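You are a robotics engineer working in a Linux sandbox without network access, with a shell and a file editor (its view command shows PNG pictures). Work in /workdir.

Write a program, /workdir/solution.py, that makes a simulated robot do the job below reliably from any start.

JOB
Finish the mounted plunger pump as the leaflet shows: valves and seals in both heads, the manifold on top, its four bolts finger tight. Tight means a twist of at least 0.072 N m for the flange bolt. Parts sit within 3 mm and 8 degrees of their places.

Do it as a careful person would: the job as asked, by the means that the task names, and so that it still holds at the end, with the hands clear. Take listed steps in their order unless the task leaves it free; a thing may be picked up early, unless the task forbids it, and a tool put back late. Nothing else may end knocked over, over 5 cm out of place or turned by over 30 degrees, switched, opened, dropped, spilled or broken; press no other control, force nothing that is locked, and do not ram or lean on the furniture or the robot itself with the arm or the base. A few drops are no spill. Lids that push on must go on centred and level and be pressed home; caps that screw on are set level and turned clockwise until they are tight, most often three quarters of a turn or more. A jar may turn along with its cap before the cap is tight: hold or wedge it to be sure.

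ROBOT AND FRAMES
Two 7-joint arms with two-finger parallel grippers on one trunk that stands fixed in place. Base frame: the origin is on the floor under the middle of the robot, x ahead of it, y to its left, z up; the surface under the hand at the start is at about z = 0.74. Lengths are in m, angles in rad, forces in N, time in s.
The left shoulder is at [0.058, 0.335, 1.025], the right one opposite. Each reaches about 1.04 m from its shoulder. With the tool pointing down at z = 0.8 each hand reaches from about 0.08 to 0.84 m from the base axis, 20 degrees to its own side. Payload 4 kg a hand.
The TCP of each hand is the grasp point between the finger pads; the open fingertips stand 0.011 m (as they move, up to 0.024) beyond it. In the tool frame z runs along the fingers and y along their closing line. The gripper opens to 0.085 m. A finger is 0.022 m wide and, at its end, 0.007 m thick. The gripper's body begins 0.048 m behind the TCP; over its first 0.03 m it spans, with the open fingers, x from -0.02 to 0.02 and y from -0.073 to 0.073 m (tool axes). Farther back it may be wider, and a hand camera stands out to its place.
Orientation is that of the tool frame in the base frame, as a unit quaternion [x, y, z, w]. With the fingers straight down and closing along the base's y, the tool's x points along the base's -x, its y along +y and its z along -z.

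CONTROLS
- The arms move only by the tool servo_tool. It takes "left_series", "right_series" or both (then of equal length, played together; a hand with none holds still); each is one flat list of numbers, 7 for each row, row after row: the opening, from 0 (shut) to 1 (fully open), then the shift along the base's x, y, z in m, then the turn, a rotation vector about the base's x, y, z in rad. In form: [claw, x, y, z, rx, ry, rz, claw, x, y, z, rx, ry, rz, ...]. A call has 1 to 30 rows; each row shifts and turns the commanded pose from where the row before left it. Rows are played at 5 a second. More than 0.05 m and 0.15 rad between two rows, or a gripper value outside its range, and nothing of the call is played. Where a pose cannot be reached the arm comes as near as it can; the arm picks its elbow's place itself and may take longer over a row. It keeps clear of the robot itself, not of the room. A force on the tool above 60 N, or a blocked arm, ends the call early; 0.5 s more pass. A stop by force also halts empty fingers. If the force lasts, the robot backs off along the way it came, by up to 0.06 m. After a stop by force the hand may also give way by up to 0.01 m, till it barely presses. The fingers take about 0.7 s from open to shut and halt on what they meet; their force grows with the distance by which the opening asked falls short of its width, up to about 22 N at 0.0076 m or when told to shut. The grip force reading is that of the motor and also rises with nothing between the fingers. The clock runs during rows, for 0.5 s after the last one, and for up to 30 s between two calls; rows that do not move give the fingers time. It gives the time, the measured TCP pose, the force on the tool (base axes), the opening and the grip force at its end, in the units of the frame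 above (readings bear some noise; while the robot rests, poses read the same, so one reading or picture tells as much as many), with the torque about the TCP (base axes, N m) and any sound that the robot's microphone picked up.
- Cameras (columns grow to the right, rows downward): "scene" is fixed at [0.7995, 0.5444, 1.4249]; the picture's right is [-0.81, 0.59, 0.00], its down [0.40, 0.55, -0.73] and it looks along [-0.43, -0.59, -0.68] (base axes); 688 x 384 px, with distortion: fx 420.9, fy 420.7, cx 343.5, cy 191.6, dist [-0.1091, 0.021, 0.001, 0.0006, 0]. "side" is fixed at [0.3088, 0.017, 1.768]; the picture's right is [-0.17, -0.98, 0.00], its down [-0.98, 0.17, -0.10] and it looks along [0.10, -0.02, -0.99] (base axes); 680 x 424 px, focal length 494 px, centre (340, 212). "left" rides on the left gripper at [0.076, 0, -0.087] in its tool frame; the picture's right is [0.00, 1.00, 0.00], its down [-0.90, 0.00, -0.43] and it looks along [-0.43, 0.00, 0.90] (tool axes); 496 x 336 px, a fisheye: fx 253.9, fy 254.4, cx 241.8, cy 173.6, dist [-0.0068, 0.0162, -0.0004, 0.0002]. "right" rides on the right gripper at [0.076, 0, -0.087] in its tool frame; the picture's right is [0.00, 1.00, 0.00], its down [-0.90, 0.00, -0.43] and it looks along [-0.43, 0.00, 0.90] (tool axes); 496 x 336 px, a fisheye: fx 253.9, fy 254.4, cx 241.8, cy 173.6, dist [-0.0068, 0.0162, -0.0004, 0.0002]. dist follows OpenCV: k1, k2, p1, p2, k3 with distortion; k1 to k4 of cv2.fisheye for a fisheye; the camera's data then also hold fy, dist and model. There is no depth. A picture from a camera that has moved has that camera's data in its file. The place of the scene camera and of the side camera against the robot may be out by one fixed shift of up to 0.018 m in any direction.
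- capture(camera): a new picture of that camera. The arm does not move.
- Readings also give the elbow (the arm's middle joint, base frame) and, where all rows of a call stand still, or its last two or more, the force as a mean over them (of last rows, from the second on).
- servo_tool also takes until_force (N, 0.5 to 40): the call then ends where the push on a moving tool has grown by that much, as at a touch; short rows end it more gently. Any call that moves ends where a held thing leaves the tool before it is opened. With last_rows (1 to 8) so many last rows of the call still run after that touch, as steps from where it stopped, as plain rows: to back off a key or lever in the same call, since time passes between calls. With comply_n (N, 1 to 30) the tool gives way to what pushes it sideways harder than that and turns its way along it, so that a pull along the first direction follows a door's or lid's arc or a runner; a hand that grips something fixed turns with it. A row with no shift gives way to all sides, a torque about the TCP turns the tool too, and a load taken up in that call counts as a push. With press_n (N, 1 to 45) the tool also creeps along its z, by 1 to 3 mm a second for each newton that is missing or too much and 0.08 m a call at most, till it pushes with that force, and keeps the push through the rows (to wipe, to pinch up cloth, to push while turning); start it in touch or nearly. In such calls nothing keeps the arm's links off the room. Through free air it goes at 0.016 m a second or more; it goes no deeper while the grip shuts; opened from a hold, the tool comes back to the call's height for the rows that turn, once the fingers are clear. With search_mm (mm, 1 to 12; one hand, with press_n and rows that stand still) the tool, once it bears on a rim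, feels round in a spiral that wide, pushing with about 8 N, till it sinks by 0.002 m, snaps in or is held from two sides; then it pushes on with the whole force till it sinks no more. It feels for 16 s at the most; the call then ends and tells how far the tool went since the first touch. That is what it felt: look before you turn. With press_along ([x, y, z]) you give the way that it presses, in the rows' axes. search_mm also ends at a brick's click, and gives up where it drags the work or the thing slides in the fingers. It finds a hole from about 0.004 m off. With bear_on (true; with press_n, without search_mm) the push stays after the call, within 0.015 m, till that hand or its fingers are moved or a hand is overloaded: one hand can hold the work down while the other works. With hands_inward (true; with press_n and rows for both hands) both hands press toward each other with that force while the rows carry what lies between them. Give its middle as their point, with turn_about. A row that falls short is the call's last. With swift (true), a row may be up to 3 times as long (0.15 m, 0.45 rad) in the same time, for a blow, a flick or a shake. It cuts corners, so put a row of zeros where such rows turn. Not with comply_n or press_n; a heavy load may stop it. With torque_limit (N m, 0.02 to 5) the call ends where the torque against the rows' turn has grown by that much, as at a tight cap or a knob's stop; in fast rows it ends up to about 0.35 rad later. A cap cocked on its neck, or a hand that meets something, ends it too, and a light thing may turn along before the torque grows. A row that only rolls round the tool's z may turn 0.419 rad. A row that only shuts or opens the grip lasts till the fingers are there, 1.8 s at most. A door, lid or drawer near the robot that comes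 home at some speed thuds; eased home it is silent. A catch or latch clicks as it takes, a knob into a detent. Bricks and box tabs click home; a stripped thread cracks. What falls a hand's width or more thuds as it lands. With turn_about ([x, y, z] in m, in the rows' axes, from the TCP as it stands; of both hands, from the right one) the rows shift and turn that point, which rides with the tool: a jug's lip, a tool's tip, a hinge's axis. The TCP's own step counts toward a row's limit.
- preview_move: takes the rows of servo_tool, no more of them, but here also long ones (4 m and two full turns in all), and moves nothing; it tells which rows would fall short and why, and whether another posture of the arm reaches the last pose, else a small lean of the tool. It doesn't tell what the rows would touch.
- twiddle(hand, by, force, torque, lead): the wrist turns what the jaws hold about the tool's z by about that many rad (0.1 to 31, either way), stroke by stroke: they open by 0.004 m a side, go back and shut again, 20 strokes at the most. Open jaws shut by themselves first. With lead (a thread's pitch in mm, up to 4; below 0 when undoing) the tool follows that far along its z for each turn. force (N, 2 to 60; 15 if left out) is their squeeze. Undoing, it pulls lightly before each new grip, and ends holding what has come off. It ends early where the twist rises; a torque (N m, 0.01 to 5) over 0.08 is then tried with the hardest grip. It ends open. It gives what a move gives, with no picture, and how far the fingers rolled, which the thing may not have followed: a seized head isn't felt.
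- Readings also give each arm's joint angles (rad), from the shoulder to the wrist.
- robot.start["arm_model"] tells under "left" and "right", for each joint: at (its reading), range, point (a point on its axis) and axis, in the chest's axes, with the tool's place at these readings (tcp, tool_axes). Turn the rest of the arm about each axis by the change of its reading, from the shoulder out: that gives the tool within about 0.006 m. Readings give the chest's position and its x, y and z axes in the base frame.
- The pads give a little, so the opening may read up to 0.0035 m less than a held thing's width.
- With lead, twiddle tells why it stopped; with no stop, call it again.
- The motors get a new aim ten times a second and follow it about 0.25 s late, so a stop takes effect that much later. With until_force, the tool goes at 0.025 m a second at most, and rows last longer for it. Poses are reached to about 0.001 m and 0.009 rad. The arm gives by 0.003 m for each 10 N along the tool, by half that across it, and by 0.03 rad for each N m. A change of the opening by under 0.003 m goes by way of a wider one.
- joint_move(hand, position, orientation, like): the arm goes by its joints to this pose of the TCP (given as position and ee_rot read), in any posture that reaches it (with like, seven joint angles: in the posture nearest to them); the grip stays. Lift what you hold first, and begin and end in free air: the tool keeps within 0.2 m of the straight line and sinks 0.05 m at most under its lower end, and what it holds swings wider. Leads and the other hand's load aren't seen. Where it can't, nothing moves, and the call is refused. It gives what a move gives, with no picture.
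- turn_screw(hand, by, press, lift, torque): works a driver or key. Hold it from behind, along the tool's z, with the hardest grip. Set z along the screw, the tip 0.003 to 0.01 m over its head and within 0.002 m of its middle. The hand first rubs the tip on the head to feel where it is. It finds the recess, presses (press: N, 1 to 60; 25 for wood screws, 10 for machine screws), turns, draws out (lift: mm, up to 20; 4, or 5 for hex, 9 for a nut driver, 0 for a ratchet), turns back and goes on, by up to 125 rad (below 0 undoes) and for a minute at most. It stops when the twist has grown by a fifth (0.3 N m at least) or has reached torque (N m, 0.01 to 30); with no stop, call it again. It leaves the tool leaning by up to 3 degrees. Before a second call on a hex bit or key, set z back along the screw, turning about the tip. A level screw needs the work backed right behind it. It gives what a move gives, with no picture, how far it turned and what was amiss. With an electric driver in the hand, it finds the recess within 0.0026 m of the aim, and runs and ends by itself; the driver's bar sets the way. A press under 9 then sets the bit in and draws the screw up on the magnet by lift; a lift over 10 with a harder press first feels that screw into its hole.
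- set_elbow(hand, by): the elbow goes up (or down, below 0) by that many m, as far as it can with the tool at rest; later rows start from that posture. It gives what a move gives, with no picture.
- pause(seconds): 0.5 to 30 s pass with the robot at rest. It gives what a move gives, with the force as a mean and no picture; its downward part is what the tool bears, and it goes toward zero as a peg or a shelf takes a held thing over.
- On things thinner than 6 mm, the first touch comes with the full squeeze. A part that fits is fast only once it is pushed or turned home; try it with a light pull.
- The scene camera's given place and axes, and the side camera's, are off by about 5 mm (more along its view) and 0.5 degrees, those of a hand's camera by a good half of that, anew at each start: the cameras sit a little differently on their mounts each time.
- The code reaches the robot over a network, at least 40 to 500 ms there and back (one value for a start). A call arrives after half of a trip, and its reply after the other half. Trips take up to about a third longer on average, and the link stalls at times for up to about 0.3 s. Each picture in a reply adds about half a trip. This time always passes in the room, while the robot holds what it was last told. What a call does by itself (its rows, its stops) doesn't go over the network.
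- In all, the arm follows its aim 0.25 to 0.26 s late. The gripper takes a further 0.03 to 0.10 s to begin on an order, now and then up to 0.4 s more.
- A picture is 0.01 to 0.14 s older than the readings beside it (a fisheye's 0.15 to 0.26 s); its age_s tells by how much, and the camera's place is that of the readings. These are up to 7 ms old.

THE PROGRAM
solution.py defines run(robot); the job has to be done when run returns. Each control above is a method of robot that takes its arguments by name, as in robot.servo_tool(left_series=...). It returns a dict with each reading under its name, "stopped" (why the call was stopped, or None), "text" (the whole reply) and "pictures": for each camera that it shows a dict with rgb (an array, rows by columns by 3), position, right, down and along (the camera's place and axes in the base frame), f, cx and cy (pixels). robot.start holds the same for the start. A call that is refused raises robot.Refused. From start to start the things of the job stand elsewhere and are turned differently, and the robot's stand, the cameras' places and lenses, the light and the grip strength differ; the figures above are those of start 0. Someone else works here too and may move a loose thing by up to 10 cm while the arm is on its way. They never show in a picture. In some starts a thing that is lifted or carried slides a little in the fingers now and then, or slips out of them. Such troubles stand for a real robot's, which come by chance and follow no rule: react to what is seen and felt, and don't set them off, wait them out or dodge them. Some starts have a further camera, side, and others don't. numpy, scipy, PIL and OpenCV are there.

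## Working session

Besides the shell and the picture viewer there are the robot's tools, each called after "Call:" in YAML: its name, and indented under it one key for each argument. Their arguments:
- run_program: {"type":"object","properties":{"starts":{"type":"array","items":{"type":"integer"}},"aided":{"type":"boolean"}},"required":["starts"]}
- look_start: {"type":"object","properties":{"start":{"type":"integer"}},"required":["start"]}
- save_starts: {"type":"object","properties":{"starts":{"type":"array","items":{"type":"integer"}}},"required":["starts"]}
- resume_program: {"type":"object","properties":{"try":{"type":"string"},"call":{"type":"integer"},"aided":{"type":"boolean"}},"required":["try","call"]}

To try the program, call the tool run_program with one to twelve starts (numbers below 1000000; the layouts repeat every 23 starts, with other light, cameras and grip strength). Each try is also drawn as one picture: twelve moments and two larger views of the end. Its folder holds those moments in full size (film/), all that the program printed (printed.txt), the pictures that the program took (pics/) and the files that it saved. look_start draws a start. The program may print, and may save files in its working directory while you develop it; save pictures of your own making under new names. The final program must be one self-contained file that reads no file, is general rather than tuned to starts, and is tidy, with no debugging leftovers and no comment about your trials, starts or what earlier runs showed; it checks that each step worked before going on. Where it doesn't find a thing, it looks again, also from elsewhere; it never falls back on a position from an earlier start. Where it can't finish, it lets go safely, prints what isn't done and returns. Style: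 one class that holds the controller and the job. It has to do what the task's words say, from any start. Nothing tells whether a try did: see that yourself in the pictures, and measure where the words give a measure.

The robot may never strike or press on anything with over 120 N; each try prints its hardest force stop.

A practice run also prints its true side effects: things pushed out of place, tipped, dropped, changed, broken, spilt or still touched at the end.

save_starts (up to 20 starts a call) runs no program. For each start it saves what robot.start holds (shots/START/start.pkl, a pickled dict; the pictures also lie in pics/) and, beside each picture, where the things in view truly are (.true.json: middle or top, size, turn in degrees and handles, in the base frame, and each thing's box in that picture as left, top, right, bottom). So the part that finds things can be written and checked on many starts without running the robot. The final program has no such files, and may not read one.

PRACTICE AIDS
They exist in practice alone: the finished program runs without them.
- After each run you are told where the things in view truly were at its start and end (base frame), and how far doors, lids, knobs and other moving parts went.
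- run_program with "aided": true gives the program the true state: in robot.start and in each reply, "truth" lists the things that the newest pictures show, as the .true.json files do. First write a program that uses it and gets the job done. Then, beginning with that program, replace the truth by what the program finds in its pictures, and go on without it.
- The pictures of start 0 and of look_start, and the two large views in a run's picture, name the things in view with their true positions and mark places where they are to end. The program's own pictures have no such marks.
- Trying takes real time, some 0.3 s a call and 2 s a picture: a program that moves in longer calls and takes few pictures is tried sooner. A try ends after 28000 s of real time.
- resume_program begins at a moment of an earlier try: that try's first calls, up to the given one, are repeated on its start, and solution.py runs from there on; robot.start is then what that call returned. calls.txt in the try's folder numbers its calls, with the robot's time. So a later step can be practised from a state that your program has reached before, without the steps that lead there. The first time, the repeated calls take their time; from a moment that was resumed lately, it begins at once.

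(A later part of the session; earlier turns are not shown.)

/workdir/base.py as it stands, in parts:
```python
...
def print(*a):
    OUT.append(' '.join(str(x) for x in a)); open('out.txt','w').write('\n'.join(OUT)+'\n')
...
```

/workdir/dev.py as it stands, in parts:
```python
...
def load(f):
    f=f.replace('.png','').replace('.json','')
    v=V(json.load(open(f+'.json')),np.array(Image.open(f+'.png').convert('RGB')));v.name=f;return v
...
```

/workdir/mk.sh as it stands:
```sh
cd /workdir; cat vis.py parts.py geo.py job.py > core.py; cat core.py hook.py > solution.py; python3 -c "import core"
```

```bash
cd /workdir; ls runs; ls runs/010_start115 runs/010_start115/film; cat runs/010_start115/out.txt | cut -c1-220 | head -120; cat lay.py; df -h . | tail -1
```

```text
003_start0
004_start0
005_start0
006_start0
007_start1
007_start14
007_start17
007_start2
007_start3
007_start8
008_start0
008_start23
008_start46
008_start69
009_start100
009_start101
009_start102
009_start103
009_start104
009_start105
009_start106
009_start107
009_start108
009_start109
009_start110
009_start111
010_start115
010_start120
010_start122
010_start126
011_start115
011_start120
011_start138
011_start161
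012_start115
012_start161
012_start184
012_start207
013_start116
013_start132
013_start133
runs/010_start115:
calls.txt
film
film.png
img
log.pkl
out.txt
printed.txt
solution.py

runs/010_start115/film:
00_0s.png
01_30s.png
02_88s.png
03_112s.png
04_164s.png
05_218s.png
06_335s.png
07_436s.png
08_603s.png
09_747s.png
10_975s.png
11_1039s.png
[   13.9] pump [ 0.5245  0.051   0.821  -0.0175] 0.68
[   13.9] leaflet [ 0.714 -0.044  0.74   0.   ] 0.96
[   56.5] pump [5.244e-01 5.040e-02 8.210e-01 3.000e-04] [array([ 0.1, -0.4, -1.1, -0.8, -1. , -0.6]), array([ 1.4,  2. , -0.7, -2.8,  2.1,  0.6])] [82, 87, 45, 51, 0, 89, 79, 36, 75, 30, 41, 79, 44, 41, 55, 44, 41, 39, 
[   56.5] block [ 0.454  -0.2505  0.768   0.    ] 0.74
[   56.5] dish [0.4345 0.3165 0.753  0.    ] 0.72
[   56.5] manifold [ 0.3355 -0.153   0.764  -0.1047] 0.63
[   56.5] parts white [0.608 0.136] 0.95 white [0.353 0.091] 0.93 blue [0.55  0.252] 0.87 bolt [ 0.49  -0.155] 0.75 bolt [ 0.654 -0.04 ] 0.74 blue [0.305 0.046] 0.74 bolt [ 0.633 -0.094] 0.73 bolt [ 0.526 -0.221] 0.70 se
[   56.5] plan blue 0.26 [ 0.305  0.046  0.751 -1.745  0.   ] {'hand': 'right', 'tilt': 0.0, 'turn': 0.0, 'offset': 0.0, 'depth': 0.01, 'opening': 0.029, 'cost': 0.0}
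[   83.4] located blue [ 0.3051  0.0464  0.761  -0.    ]
[   83.4] plan blue 0.08 [ 0.305  0.046  0.751 -1.745  0.   ] {'hand': 'right', 'tilt': 0.0, 'turn': 0.0, 'offset': 0.0, 'depth': 0.01, 'opening': 0.029, 'cost': 0.0}
[   85.2] hover [-0.4  0.4 -0.   0. ]
[   88.2] at pick [-0.4 -2.  -2.2 -2.4  0.5]
[   89.3] width 0.0147
[   96.2] insert [ 0.6 -0.6  1.1  8.6 -1.8]
[  101.5] seated blue [ 0.3 -0.7 -0.4 -0.3]
[  101.5] plan blue 0.38 [0.55  0.252 0.751 1.745 0.   ] {'hand': 'left', 'tilt': 0.0, 'turn': 0.0, 'offset': 0.0, 'depth': 0.01, 'opening': 0.029, 'cost': 0.0}
[  110.0] located blue [ 0.5514  0.2524  0.7608 -0.    ]
[  110.0] plan blue 0.08 [0.551 0.252 0.751 1.745 0.   ] {'hand': 'left', 'tilt': 0.0, 'turn': 0.0, 'offset': 0.0, 'depth': 0.01, 'opening': 0.029, 'cost': 0.0}
[  111.8] hover [-0.3 -0.6  0.   0. ]
[  114.9] at pick [-0.7 -0.6  0.7  5.3 -0. ]
[  116.1] width 0.0147
[  121.4] insert [ 1.1  0.  -0.8 -0.6 -1.3]
[  126.7] seated blue None
[  126.7] plan white 0.25 [0.608 0.136 0.75  2.967 0.   ] {'hand': 'left', 'tilt': 0.0, 'turn': 0.0, 'offset': 0.0, 'depth': 0.009, 'opening': 0.031, 'cost': 0.0}
[  132.7] located white [ 0.6091  0.136   0.7606 -0.    ]
[  132.7] plan white 0.08 [0.609 0.136 0.751 3.316 0.   ] {'hand': 'left', 'tilt': 0.0, 'turn': 0.0, 'offset': 0.0, 'depth': 0.009, 'opening': 0.031, 'cost': 0.0}
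[  134.6] hover [ 0.2  0.2  0.  -0. ]
[  137.7] at pick [ 0.1  0.9 -1.6 -4.2 -0. ]
[  138.7] width 0.0167
[  145.2] insert [ 0.  -0.3  0.   5.4 -0.2]
[  150.5] seated white [-0.2  0.2  0.9 -0.3]
[  150.5] plan white 0.28 [0.353 0.091 0.75  3.316 0.   ] {'hand': 'left', 'tilt': 0.0, 'turn': 0.0, 'offset': 0.0, 'depth': 0.009, 'opening': 0.031, 'cost': 0.0}
[  156.3] located white [ 0.3529  0.0909  0.7603 -0.    ]
[  156.3] plan white 0.08 [0.353 0.091 0.751 3.316 0.   ] {'hand': 'left', 'tilt': 0.0, 'turn': 0.0, 'offset': 0.0, 'depth': 0.009, 'opening': 0.031, 'cost': 0.0}
[  158.1] hover [0.1 0.9 0.  0. ]
[  161.1] at pick [ 1.6  1.2 -0.4 -0.3  0.2]
[  162.3] width 0.0002
[  162.3] Trying again: the white delivery valve is not between the fingers.
[  185.5] block [ 0.454  -0.2505  0.768   0.    ] 0.74
[  185.5] dish [0.4345 0.318  0.753  0.    ] 0.71
[  185.5] manifold [ 0.3355 -0.153   0.764  -0.1047] 0.6
[  185.5] parts white [0.402 0.146] 0.93 bolt [ 0.654 -0.04 ] 0.69 bolt [ 0.526 -0.222] 0.69 bolt [ 0.633 -0.094] 0.68 bolt [ 0.489 -0.155] 0.67 seal [0.47 0.29] 0.51 seal [0.473 0.336] 0.48 white [ 0.696 -0.545] 0.40 se
[  226.6] block [ 0.454  -0.2505  0.768   0.    ] 0.74
[  226.6] dish [0.433 0.315 0.753 0.   ] 0.73
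[  226.6] manifold [ 0.3355 -0.153   0.764  -0.1047] 0.62
[  226.6] parts white [0.402 0.146] 0.94 bolt [ 0.654 -0.04 ] 0.73 bolt [ 0.633 -0.094] 0.72 bolt [ 0.526 -0.221] 0.71 bolt [ 0.49  -0.155] 0.70 seal [0.47 0.29] 0.64 seal [0.474 0.336] 0.58 white [ 0.696 -0.545] 0.40 se
[  226.6] plan white 0.17 [0.402 0.146 0.75  1.222 0.   ] {'hand': 'left', 'tilt': 0.0, 'turn': 0.0, 'offset': 0.0, 'depth': 0.009, 'opening': 0.031, 'cost': 0.0}
[  251.6] located white [ 4.031e-01  1.463e-01  7.594e-01 -1.000e-04]
[  251.6] plan white 0.08 [0.403 0.146 0.75  1.222 0.   ] {'hand': 'left', 'tilt': 0.0, 'turn': 0.0, 'offset': 0.0, 'depth': 0.009, 'opening': 0.031, 'cost': 0.0}
[  253.4] hover [0.1 0.  0.  0.1]
[  256.4] at pick [-1.7 -2.   0.8  0.9 -1.6]
[  257.4] width 0.017
[  262.6] insert [-0.3  0.1  9.1  0.6 -1.1]
[  267.8] search [ -0.2  -2.5   1.3   0.6 -11.1] stopped in row 3 (left hand): it sank and bears again, or is held from two sides; the commanded pose is now the measured one
[  273.0] seated white [ 0.3  0.5 -0.  -0.3]
[  273.0] plan seal 1.56 [0.474 0.336 0.752 0.698 0.   ] {'hand': 'left', 'tilt': 0.0, 'turn': 0.0, 'offset': 0.0, 'depth': 0.005, 'opening': 0.039, 'cost': 0.0}
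[  278.8] located seal [ 0.4739  0.3369  0.7548 -0.    ]
[  278.8] plan seal 1.38 [0.474 0.337 0.749 0.698 0.   ] {'hand': 'left', 'tilt': 0.0, 'turn': 0.0, 'offset': 0.0, 'depth': 0.005, 'opening': 0.039, 'cost': 0.0}
[  281.1] hover [-0.1  0.   0.  -0. ]
[  284.2] at pick [0.1 2.2 1.4 2.3 2.6]
[  285.4] width 0.0243
[  292.3] insert [0.1 0.1 9.2 2.1 2.6]
[  299.9] search [ 0.8 -0.  -0.8 -4.9  4.8] stopped in row 3 (left hand): it sank and bears again, or is held from two sides; the commanded pose is now the measured one
[  305.1] seated seal [-0.5 -0.5 -2.  -0.3]
[  305.1] plan seal 1.58 [0.47  0.29  0.752 2.443 0.   ] {'hand': 'left', 'tilt': 0.0, 'turn': 0.0, 'offset': 0.0, 'depth': 0.005, 'opening': 0.039, 'cost': 0.0}
[  311.7] located seal [4.694e-01 2.912e-01 7.556e-01 3.000e-04]
[  311.7] plan seal 1.08 [0.469 0.291 0.75  2.444 0.   ] {'hand': 'left', 'tilt': 0.0, 'turn': 0.0, 'offset': 0.0, 'depth': 0.005, 'opening': 0.039, 'cost': 0.0}
[  313.9] hover [-0.2  0.4 -0.  -0.3]
[  317.0] at pick [-1.8 -2.1 -0.2 -4.5  2.6]
[  318.0] width 0.025
[  323.7] insert [-0.5  0.8 -0.9  4.4 -3.8]
[  329.0] seated seal [-0.1  0.5  0.1 -0.3]
[  329.0] plan manifold 0.43 [ 0.332 -0.191  0.75  -1.676  0.   ] {'hand': 'right', 'tilt': 0.0, 'turn': -1.571, 'offset': 0.038, 'depth': 0.014, 'opening': 0.029, 'cost': 0.0}
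[  338.1] located manifold [ 0.336  -0.1517  0.7639 -0.0855]
[  338.1] plan manifold 0.2 [ 0.333 -0.19   0.75  -1.656  0.   ] {'hand': 'right', 'tilt': 0.0, 'turn': -1.571, 'offset': 0.038, 'depth': 0.014, 'opening': 0.029, 'cost': 0.0}
[  343.4] at pick [ 0.7  0.1  0.5 -3.6  1.5]
[  344.4] width 0.015
[  347.4] Trying again: the right hand did not arrive (stopped in row 11 (right hand): the held thing left the tool; the commanded pose is now the measured one).
[  368.1] block [ 0.454  -0.2505  0.768   0.    ] 0.74
[  368.1] dish [0.433  0.3165 0.753  0.    ] 0.71
[  368.1] manifold [ 0.337  -0.153   0.764  -0.0349] 0.57
[  368.1] parts bolt [ 0.526 -0.222] 0.70 bolt [ 0.654 -0.04 ] 0.69 bolt [ 0.49  -0.155] 0.69 bolt [ 0.633 -0.094] 0.68 seal [ 0.352 -0.3  ] 0.40 white [ 0.698 -0.545] 0.38 white [ 0.714 -0.244] 0.37 bolt [0.494 0.098] 0
[  368.1] plan manifold 0.58 [ 0.336 -0.191  0.75  -1.606  0.   ] {'hand': 'right', 'tilt': 0.0, 'turn': -1.571, 'offset': 0.038, 'depth': 0.014, 'opening': 0.029, 'cost': 0.0}
[  389.1] located manifold [ 0.338  -0.1511  0.7639 -0.0253]
[  389.1] plan manifold 0.19 [ 0.337 -0.189  0.75  -1.596  0.   ] {'hand': 'right', 'tilt': 0.0, 'turn': -1.571, 'offset': 0.038, 'depth': 0.014, 'opening': 0.029, 'cost': 0.0}
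[  394.8] at pick [ 0.3  0.9 -0.1 -0.2 -1.4]
[  396.0] width 0.015
[  398.2] Trying again: the right hand did not arrive (stopped in row 7 (right hand): the held thing left the tool; the commanded pose is now the measured one).
[  417.6] block [ 0.454  -0.2505  0.768   0.    ] 0.75
[  417.6] dish [0.4315 0.315  0.753  0.    ] 0.71
[  417.6] manifold [ 0.334  -0.153   0.764  -0.0524] 0.55
[  417.6] parts bolt [ 0.527 -0.222] 0.69 bolt [ 0.654 -0.04 ] 0.69 bolt [ 0.633 -0.094] 0.68 bolt [ 0.489 -0.155] 0.67 white [ 0.696 -0.546] 0.42 bolt [0.494 0.098] 0.37 white [ 0.714 -0.244] 0.36 seal [ 0.347 -0.3  ] 0
[  417.6] plan manifold 0.59 [ 0.332 -0.191  0.75  -1.623  0.   ] {'hand': 'right', 'tilt': 0.0, 'turn': -1.571, 'offset': 0.038, 'depth': 0.014, 'opening': 0.029, 'cost': 0.0}
[  438.4] located manifold [ 0.3351 -0.1509  0.7639 -0.0447]
[  438.4] plan manifold 0.19 [ 0.333 -0.189  0.75  -1.616  0.   ] {'hand': 'right', 'tilt': 0.0, 'turn': -1.571, 'offset': 0.038, 'depth': 0.014, 'opening': 0.029, 'cost': 0.0}
[  444.1] at pick [-0.1 -1.  -0.8  5.1  4.4]
[  445.4] width 0.0149
[  447.8] Trying again: the right hand did not arrive (stopped in row 8 (right hand): the held thing left the tool; the commanded pose is now the measured one).
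[  467.2] block [ 0.454  -0.2505  0.768   0.    ] 0.75
[  467.2] dish [0.433  0.3165 0.753  0.    ] 0.71
[  467.2] manifold [ 0.3355 -0.153   0.764  -0.0175] 0.58
[  467.2] parts bolt [ 0.633 -0.094] 0.71 bolt [ 0.526 -0.222] 0.69 bolt [ 0.654 -0.04 ] 0.66 bolt [ 0.49  -0.155] 0.66 white [ 0.695 -0.545] 0.40 bolt [0.494 0.098] 0.36 white [ 0.714 -0.244] 0.35 bolt [ 0.687 -0.529] 0
[  467.2] plan manifold 0.58 [ 0.335 -0.191  0.75  -1.588  0.   ] {'hand': 'right', 'tilt': 0.0, 'turn': -1.571, 'offset': 0.038, 'depth': 0.014, 'opening': 0.029, 'cost': 0.0}
[  489.6] located manifold [ 0.3377 -0.1513  0.7639 -0.0135]
[  489.6] plan manifold 0.19 [ 0.337 -0.189  0.75  -1.584  0.   ] {'hand': 'right', 'tilt': 0.0, 'turn': -1.571, 'offset': 0.038, 'depth': 0.014, 'opening': 0.029, 'cost': 0.0}
[  495.1] at pick [-0.2 -1.3  0.9 -3.5  1.4]
[  496.4] width 0.0148
[  503.4] insert [ 0.1  0.   5.9  2.6 -0. ]
[  514.6] search [1.8 0.1 0.6 5.4 2.8] stopped in row 3 (right hand): it sank and bears again, or is held from two sides; the commanded pose is now the measured one
[  533.7] seated manifold [ 1.2  1.4  0.2 -0.1]
[  533.7] plan bolt 0.17 [ 0.633 -0.094  0.772 -1.047  0.   ] {'hand': 'right', 'tilt': 0.0, 'turn': 0.0, 'offset': 0.0, 'depth': 0.011, 'opening': 0.027, 'cost': 0.0}
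[  538.4] located bolt [ 0.633  -0.0933  0.7827  0.6876]
[  538.4] plan bolt 0.1 [ 0.633 -0.093  0.772 -1.407  0.   ] {'hand': 'right', 'tilt': 0.0, 'turn': 0.0, 'offset': 0.0, 'depth': 0.011, 'opening': 0.027, 'cost': 0.0}
[  540.5] hover [ -0.8  -0.3  -0.  -65.1]
[  542.6] at pick [-0.6 -0.7  1.   1.7 -1.3]
[  543.7] width 0.015
[  549.9] insert [ 0.4 -0.2  1.4 -6.3 -1.5]
[  555.2] seated bolt [-1.200e+00 -5.000e-01 -1.000e+00  6.275e+02]
[  555.2] plan bolt 0.17 [ 0.654 -0.04   0.772 -1.047  0.   ] {'hand': 'right', 'tilt': 0.0, 'turn': 0.0, 'offset': 0.0, 'depth': 0.011, 'opening': 0.027, 'cost': 0.0}
[  559.7] located bolt [ 0.6551 -0.04    0.782   0.2661]
import json,glob,numpy as np,cv2
PUMP=np.array([(525,50),(675,0),(625,-50),(525,350),(575,-100),(525,0),(625,0),(625,0),(575,0),(525,50),(575,-50),(525,-100),(625,0),(525,-50),(625,50),(625,100),(525,50),(625,100),(625,-50),(575,0),(575,100),(575,-100),(625,100)])/1000
def truth(s):
    th={}
    for f in glob.glob(f'/workdir/shots/{s%23}/pics/*.true.json'):
        for t in json.load(open(f))['things']: th[(t['name'],tuple(t['centre']))]=t
    return [th[k] for k in sorted(th)]
if __name__=='__main__':
    from dev import show
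    ims=[]
    for s in range(23):
        sc=400;im=np.full((int(.85*sc),int(1.3*sc),3),235,np.uint8)
        px=lambda x,y:(int((0.75-y)*sc),int((1.0-x)*sc))
        def rect(c,size,yaw,col,th=1):
            a=np.radians(yaw);u=np.array([np.cos(a),np.sin(a)]);v=np.array([-u[1],u[0]])
            P=[px(*(np.array(c[:2])+i*u*size[0]/2+j*v*size[1]/2)) for i,j in((1,1),(1,-1),(-1,-1),(-1,1))]
            cv2.polylines(im,[np.array(P)],True,col,th)
        p=PUMP[s];rect(p+[-.035,0],(.17,.12),0,(90,90,90));rect(p,(.07,.29),0,(90,90,90))
        n=0
        for t in truth(s):
            c=t['centre'];nm=t['name']
            if 'manif' in nm:
                rect(c,t['size'],t['yaw'],(255,120,0));a=np.radians(t['yaw']);cv2.circle(im,px(c[0]+.158*np.cos(a),c[1]+.158*np.sin(a)),6,(255,100,150),-1)
            elif 'leaf' in nm or 'block' in nm: rect(c,t['size'],t['yaw'],(150,110,40))
            elif 'dish' in nm: cv2.circle(im,px(*c[:2]),int(.084*sc),(220,0,0),1)
            else: cv2.circle(im,px(*c[:2]),4,{'blue':(0,0,255),'whit':(0,180,0),'blac':(0,0,0),'flan':(160,0,160)}[nm[:4]],-1);n+=1
        for y in(.33,-.33): cv2.circle(im,px(.06,y),int(.69*sc),(180,180,255),1)
        cv2.putText(im,f'{s} n={n}',(5,20),0,.6,(0,0,0),2);ims.append(im)
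    show(ims[:12],3,1,'/tmp/a.png');show(ims[12:],3,1,'/tmp/b.png')
/dev/vda        252G  1.9G   80G   3% /
```

View /workdir/start0/pics/000_scene.png

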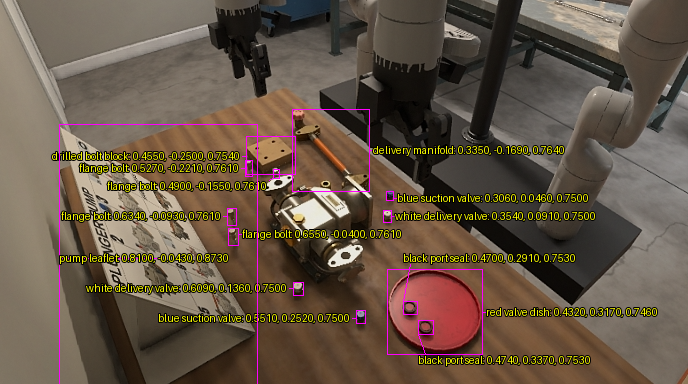

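```bash
cd /workdir; python3 lay.py; sh mk.sh; ls pics | head; ls shots | wc -l; ls runs/010_start115/img | head -20
```

```text
23
000_left.json
000_left.png
000_right.json
000_right.png
000_scene.json
000_scene.png
000_side.json
000_side.png
002_left.json
002_left.png
003_right.json
003_right.png
005_left.json
005_left.png
006_right.json
006_right.png
009_left.json
009_left.png
010_right.json
010_right.png
```

View /tmp/a.png

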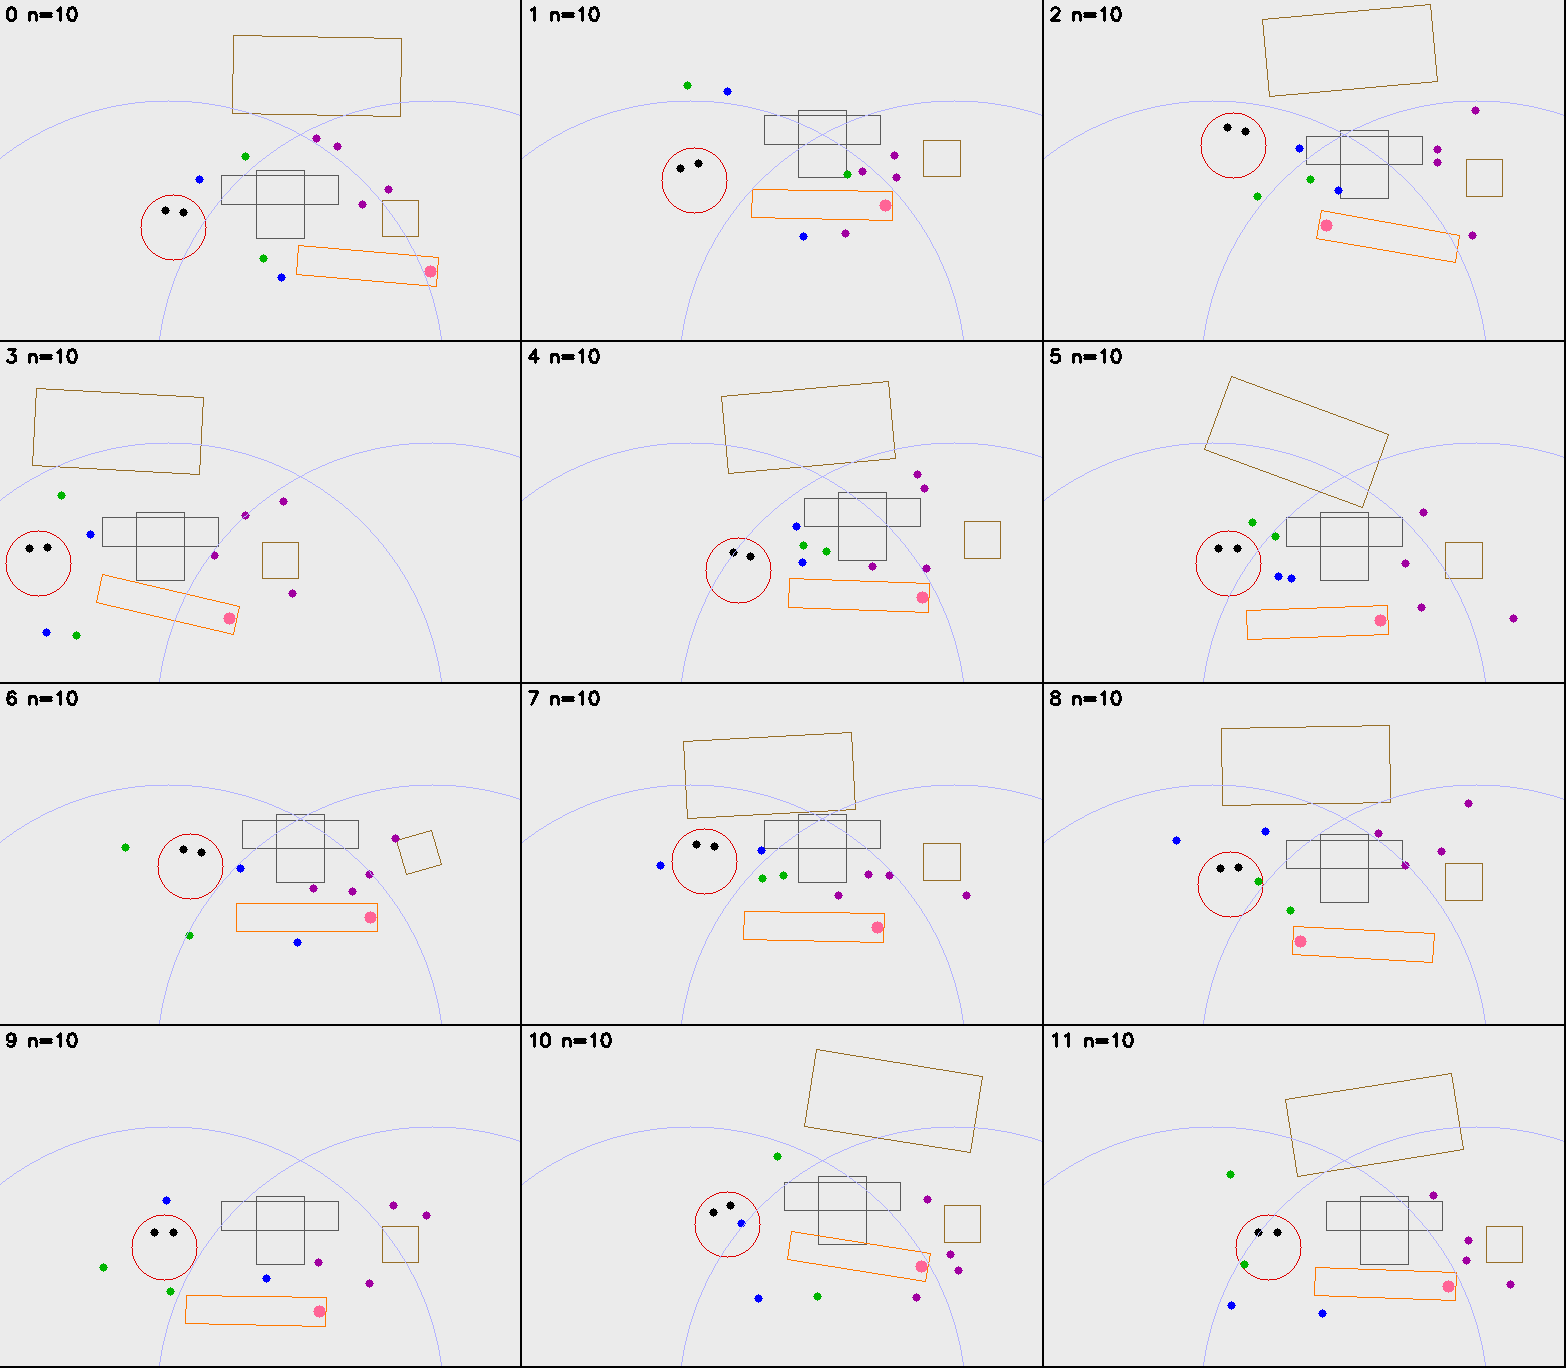

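View /tmp/b.png

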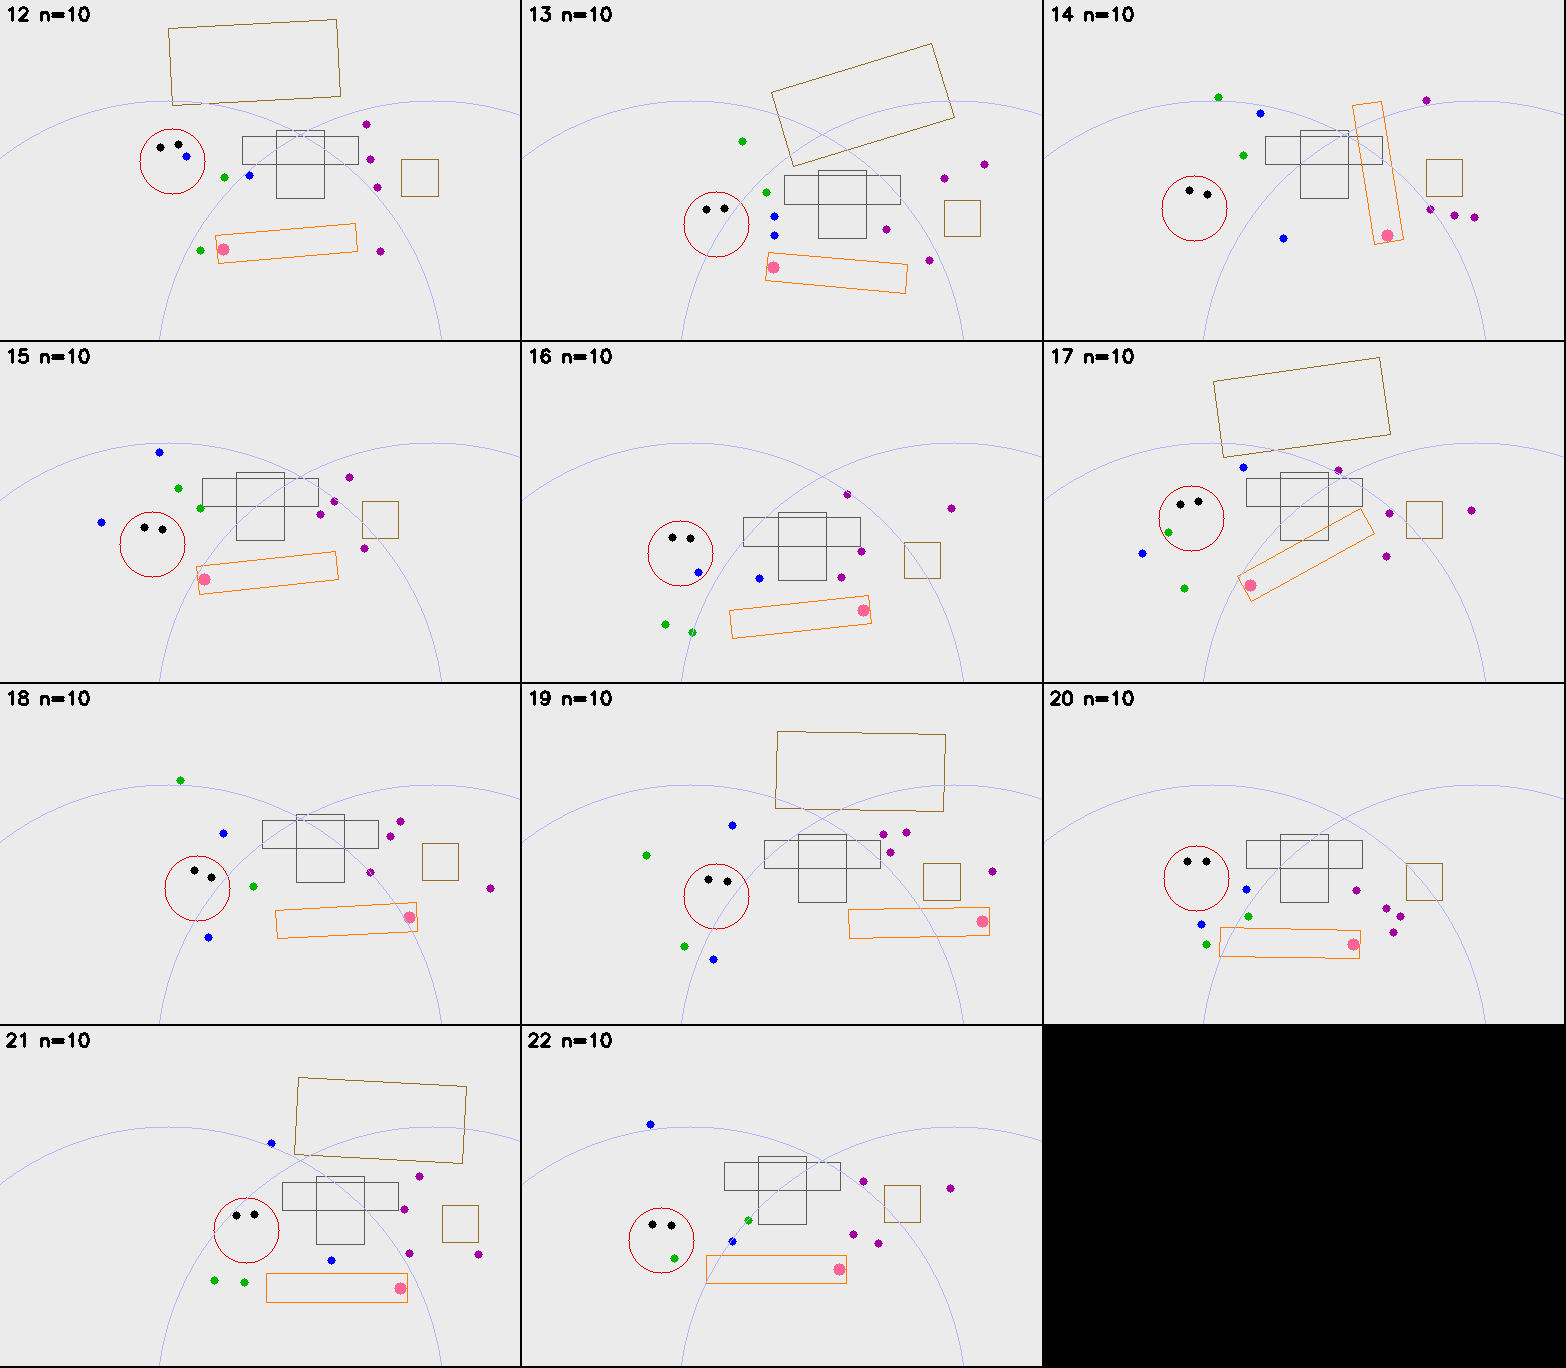

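```bash
cd /workdir; python3 - <<'E'
import pickle,glob,numpy as np
np.set_printoptions(precision=2,suppress=True,linewidth=200)
for f in sorted(glob.glob('runs/01*/log.pkl')):
    L=pickle.load(open(f,'rb'));s=L[0]['reply']
    print(f[5:18],np.array(s['left_joint angles']),np.array(s['right_joint angles']),np.array(s['left_position']),np.array(s['right_position']),np.array(s['chest position']))
for n in range(23):
    s=pickle.load(open(f'shots/{n}/start.pkl','rb'))
    print(n,np.array(s['left_joint angles']),np.array(s['right_joint angles']),np.array(s['left_position']),np.array(s['right_position']),np.array(s['chest position']))
print(s['arm_model'])
print(s.keys())
E
```

```text
010_start115/ [-0.7   0.46 -1.26  1.41  0.43  1.58  2.61] [-0.3   0.55 -0.97  1.42  0.45  1.41  2.47] [0.46 0.29 1.1 ] [ 0.5  -0.2   1.03] [ 0.   -0.    1.02]
010_start120/ [ 0.03  0.21 -0.43  1.52  0.09  1.43  2.68] [-0.08  0.33 -0.73  1.49  0.22  1.4   2.48] [0.42 0.19 1.08] [ 0.43 -0.15  1.06] [ 0.   -0.    1.02]
010_start122/ [ 0.03  0.27 -0.51  1.55  0.13  1.36  2.59] [ 0.02  0.39 -0.69  1.48  0.25  1.36  2.42] [0.43 0.17 1.06] [ 0.44 -0.13  1.04] [ 0.   -0.    1.02]
010_start126/ [-0.32  0.5  -0.94  1.38  0.4   1.46  2.54] [-0.6   0.53 -1.27  1.42  0.5   1.55  2.51] [0.5  0.22 1.05] [ 0.48 -0.26  1.08] [-0.    0.    1.02]
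011_start115/ [-0.7   0.46 -1.26  1.41  0.43  1.58  2.61] [-0.3   0.55 -0.97  1.42  0.45  1.41  2.47] [0.46 0.29 1.1 ] [ 0.5  -0.2   1.03] [ 0.   -0.    1.02]
011_start120/ [ 0.03  0.21 -0.43  1.52  0.09  1.43  2.68] [-0.08  0.33 -0.73  1.49  0.22  1.4   2.48] [0.42 0.19 1.08] [ 0.43 -0.15  1.06] [ 0.   -0.    1.02]
011_start138/ [ 2.42 -0.67  1.62  1.53  0.67  1.57  2.35] [-0.27  0.54 -0.96  1.35  0.44  1.47  2.48] [0.48 0.26 1.05] [ 0.51 -0.2   1.05] [-0.   -0.    1.02]
011_start161/ [ 2.33 -0.71  1.39  1.45  0.71  1.78  2.33] [-0.32  0.52 -0.98  1.36  0.43  1.48  2.51] [0.46 0.29 1.11] [ 0.5  -0.21  1.06] [0.   0.   1.02]
012_start115/ [-0.7   0.46 -1.26  1.41  0.43  1.58  2.61] [-0.3   0.55 -0.97  1.42  0.45  1.41  2.47] [0.46 0.29 1.1 ] [ 0.5  -0.2   1.03] [ 0.   -0.    1.02]
012_start161/ [ 2.33 -0.71  1.39  1.45  0.71  1.78  2.33] [-0.32  0.52 -0.98  1.36  0.43  1.48  2.51] [0.46 0.29 1.11] [ 0.5  -0.21  1.06] [0.   0.   1.02]
012_start184/ [-0.44  0.34 -1.13  1.5   0.31  1.49  2.45] [-0.02  0.55 -0.66  1.32  0.33  1.38  2.51] [0.42 0.19 1.09] [ 0.52 -0.15  1.02] [0.   0.   1.02]
012_start207/ [-0.5   0.46 -0.91  1.39  0.36  1.47  2.75] [-0.19  0.49 -0.79  1.34  0.34  1.45  2.56] [0.5  0.3  1.07] [ 0.51 -0.2   1.05] [-0.   -0.    1.02]
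013_start116/ [-0.19  0.43 -0.67  1.44  0.27  1.36  2.65] [ 0.18  0.34 -0.5   1.23  0.16  1.61  2.5 ] [0.5  0.22 1.03] [ 0.44 -0.12  1.13] [ 0.   -0.    1.02]
013_start132/ [ 2.13 -0.83  1.14  1.61  0.77  1.86  2.25] [ 0.59  0.29 -0.19  1.51  0.05  1.34  2.36] [0.42 0.35 1.1 ] [ 0.37 -0.05  1.05] [-0.   -0.    1.02]
013_start133/ [-0.33  0.46 -0.85  1.46  0.35  1.38  2.6 ] [-0.43  0.53 -1.11  1.38  0.47  1.51  2.49] [0.49 0.23 1.04] [ 0.49 -0.23  1.07] [-0.   -0.    1.02]
0 [-0.29  0.41 -0.78  1.38  0.28  1.47  2.67] [ 0.    0.57 -0.69  1.26  0.35  1.44  2.48] [0.49 0.24 1.07] [ 0.53 -0.14  1.03] [ 0.   -0.    1.02]
1 [-0.12  0.25 -0.33  1.42  0.08  1.49  2.94] [ 0.03  0.28 -0.57  1.39  0.15  1.51  2.56] [0.47 0.28 1.1 ] [ 0.43 -0.15  1.1 ] [-0.    0.    1.02]
2 [-0.06  0.55 -0.7   1.34  0.35  1.38  2.5 ] [-0.46  0.53 -1.06  1.51  0.47  1.37  2.5 ] [0.52 0.16 1.02] [ 0.49 -0.24  1.02] [-0.   -0.    1.02]
3 [ 0.02  0.27  0.57  1.52 -0.14  1.4  -2.58] [ 0.83  0.65  0.05  0.98 -0.03  1.51  2.35] [0.44 0.49 1.07] [0.45 0.08 1.03] [0.   0.   1.02]
4 [ 0.17  0.41 -0.55  1.43  0.21  1.36  2.42] [-0.48  0.56 -1.14  1.48  0.51  1.43  2.46] [0.45 0.1  1.04] [ 0.49 -0.24  1.03] [0.   0.   1.02]
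5 [-0.34  0.37 -0.72  1.52  0.25  1.34  2.74] [ 0.08  0.34 -0.57  1.38  0.18  1.48  2.49] [0.48 0.26 1.04] [ 0.44 -0.13  1.09] [0.   0.   1.02]
6 [-0.47  0.33 -0.83  1.46  0.24  1.46  2.79] [ 0.05  0.37 -0.65  1.4   0.22  1.45  2.44] [0.46 0.28 1.08] [ 0.44 -0.12  1.07] [-0.   -0.    1.02]
7 [-0.68  0.6  -1.34  1.57  0.58  1.44  2.44] [-0.08  0.32 -0.73  1.44  0.21  1.46  2.5 ] [0.47 0.28 1.03] [ 0.43 -0.15  1.08] [-0.    0.    1.02]
8 [-0.17  0.35 -0.53  1.44  0.18  1.4   2.78] [-0.23  0.3  -0.84  1.52  0.22  1.42  2.52] [0.49 0.24 1.06] [ 0.42 -0.18  1.07] [-0.   -0.    1.02]
9 [ 2.15 -0.79  1.22  1.61  0.76  1.79  2.28] [ 0.66  0.29 -0.11  1.45  0.03  1.41  2.37] [0.43 0.34 1.09] [ 0.37 -0.04  1.07] [0.   0.   1.02]
10 [-0.03  0.22 -0.52  1.51  0.11  1.44  2.65] [-0.38  0.58 -1.08  1.44  0.51  1.42  2.43] [0.42 0.19 1.09] [ 0.5  -0.21  1.03] [0.   0.   1.02]
11 [ 0.15  0.28 -0.41  1.39  0.11  1.49  2.58] [-0.66  0.56 -1.31  1.54  0.55  1.46  2.47] [0.44 0.15 1.1 ] [ 0.47 -0.27  1.04] [-0.    0.    1.02]
12 [-0.41  0.5  -0.97  1.52  0.42  1.34  2.54] [-0.09  0.33 -0.74  1.49  0.22  1.41  2.48] [0.49 0.24 1.02] [ 0.43 -0.15  1.07] [0.   0.   1.02]
13 [-0.05  0.37 -0.42  1.43  0.15  1.37  2.77] [-0.47  0.56 -1.15  1.44  0.51  1.47  2.46] [0.49 0.23 1.05] [ 0.49 -0.23  1.05] [-0.   -0.    1.02]
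14 [-0.26  0.48 -0.83  1.42  0.36  1.39  2.57] [-0.18  0.32 -0.82  1.51  0.24  1.41  2.49] [0.5  0.21 1.04] [ 0.43 -0.17  1.07] [0.   0.   1.02]
15 [ 2.06 -0.74  1.24  1.65  0.71  1.73  2.35] [ 0.2   0.38 -0.5   1.36  0.18  1.44  2.46] [0.42 0.35 1.08] [ 0.45 -0.1   1.07] [-0.    0.    1.02]
16 [-0.91  0.59 -1.56  1.56  0.59  1.57  2.49] [ 0.72  0.26 -0.01  1.32  0.    1.57  2.41] [0.44 0.32 1.07] [ 0.37 -0.05  1.12] [0.   0.   1.02]
17 [ 0.38  0.64  1.13  1.28 -0.57  1.56 -2.47] [ 0.08  0.59 -0.63  1.23  0.34  1.42  2.47] [0.55 0.44 1.04] [ 0.53 -0.12  1.02] [-0.   -0.    1.02]
18 [-0.65  0.54 -1.3   1.48  0.52  1.51  2.49] [-0.03  0.34 -0.7   1.42  0.22  1.46  2.47] [0.47 0.27 1.06] [ 0.44 -0.14  1.08] [ 0.   -0.    1.02]
19 [ 1.01  0.45  1.36  1.55 -0.44  1.5  -2.78] [-0.28  0.49 -0.88  1.38  0.38  1.44  2.55] [0.46 0.28 1.07] [ 0.5  -0.21  1.05] [0.   0.   1.02]
20 [ 0.53  0.29  1.17  1.54 -0.27  1.48 -2.5 ] [ 0.82  0.36  0.02  1.39 -0.01  1.39  2.34] [0.43 0.46 1.09] [0.38 0.   1.05] [0.   0.   1.02]
21 [ 0.07  0.61 -0.66  1.22  0.36  1.43  2.44] [-0.73  0.52 -1.38  1.42  0.51  1.61  2.54] [0.53 0.11 1.02] [ 0.46 -0.29  1.1 ] [-0.   -0.    1.02]
22 [ 0.5   0.4   0.91  1.42 -0.32  1.48 -2.73] [ 0.68  0.28 -0.1   1.4   0.03  1.46  2.37] [0.5  0.37 1.07] [ 0.37 -0.04  1.09] [-0.    0.    1.02]
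{'left': {'at': [0.49515, 0.40387, 0.91263, 1.41651, -0.31765, 1.47411, -2.73336], 'range': [[-3.05433, 3.05433], [-2.19911, 2.19911], [-3.05433, 3.05433], [0.03491, 2.53073], [-3.05433, 3.05433], [-2.04204, 2.04204], [-3.05433, 3.05433]], 'point': [[0.06, 0.33, -0.1284], [0.0626, 0.3347, 0.0], [0.1383, 0.3011, 0.1935], [0.2133, 0.2561, 0.3849], [0.406, 0.3329, 0.3629], [0.5028, 0.3746, 0.3527], [0.5029, 0.3744, 0.1852]], 'axis': [[0.0, 0.0, -1.0], [0.4751, 0.8799, 0.0], [0.3458, -0.1867, 0.9195], [-0.3495, 0.8838, 0.3109], [0.9136, 0.3952, -0.0962], [-0.397, 0.9178, 0.0], [0.0003, 0.0001, -1.0]], 'slides': [False, False, False, False, False, False, False], 'tcp': [0.503, 0.3744, 0.0432], 'tool_axes': [[-1.0, 0.0, -0.0003], [0.0, 1.0, 0.0001], [0.0003, 0.0001, -1.0]]}, 'right': {'at': [0.67492, 0.28205, -0.09617, 1.40028, 0.02758, 1.46049, 2.3712], 'range': [[-3.05433, 3.05433], [-2.19911, 2.19911], [-3.05433, 3.05433], [0.03491, 2.53073], [-3.05433, 3.05433], [-2.04204, 2.04204], [-3.05433, 3.05433]], 'point': [[0.06, -0.33, -0.1284], [0.0634, -0.3342, 0.0], [0.1131, -0.3026, 0.2021], [0.1544, -0.2614, 0.4043], [0.2986, -0.1126, 0.3815], [0.3741, -0.0391, 0.3699], [0.374, -0.0391, 0.2024]], 'axis': [[0.0, 0.0, 1.0], [-0.6248, 0.7808, 0.0], [-0.2173, -0.1739, -0.9605], [-0.694, 0.7195, 0.0267], [-0.7134, -0.6921, 0.11], [-0.6964, 0.7177, -0.0006], [-0.0005, 0.0004, 1.0]], 'slides': [False, False, False, False, False, False, False], 'tcp': [0.3741, -0.0391, 0.0604], 'tool_axes': [[-1.0, 0.0, -0.0005], [0.0, 1.0, -0.0004], [0.0005, -0.0004, -1.0]]}}
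dict_keys(['stopped', 'text', 'time_s', 'left_position', 'left_ee_rot', 'left_wrist_force', 'left_wrist_torque', 'left_grip_width', 'left_grasp_force', 'left_joint angles', 'left_elbow', 'right_position', 'right_ee_rot', 'right_wrist_force', 'right_wrist_torque', 'right_grip_width', 'right_grasp_force', 'right_joint angles', 'right_elbow', 'chest position', 'chest axes', 'pictures', 'arm_model'])
```

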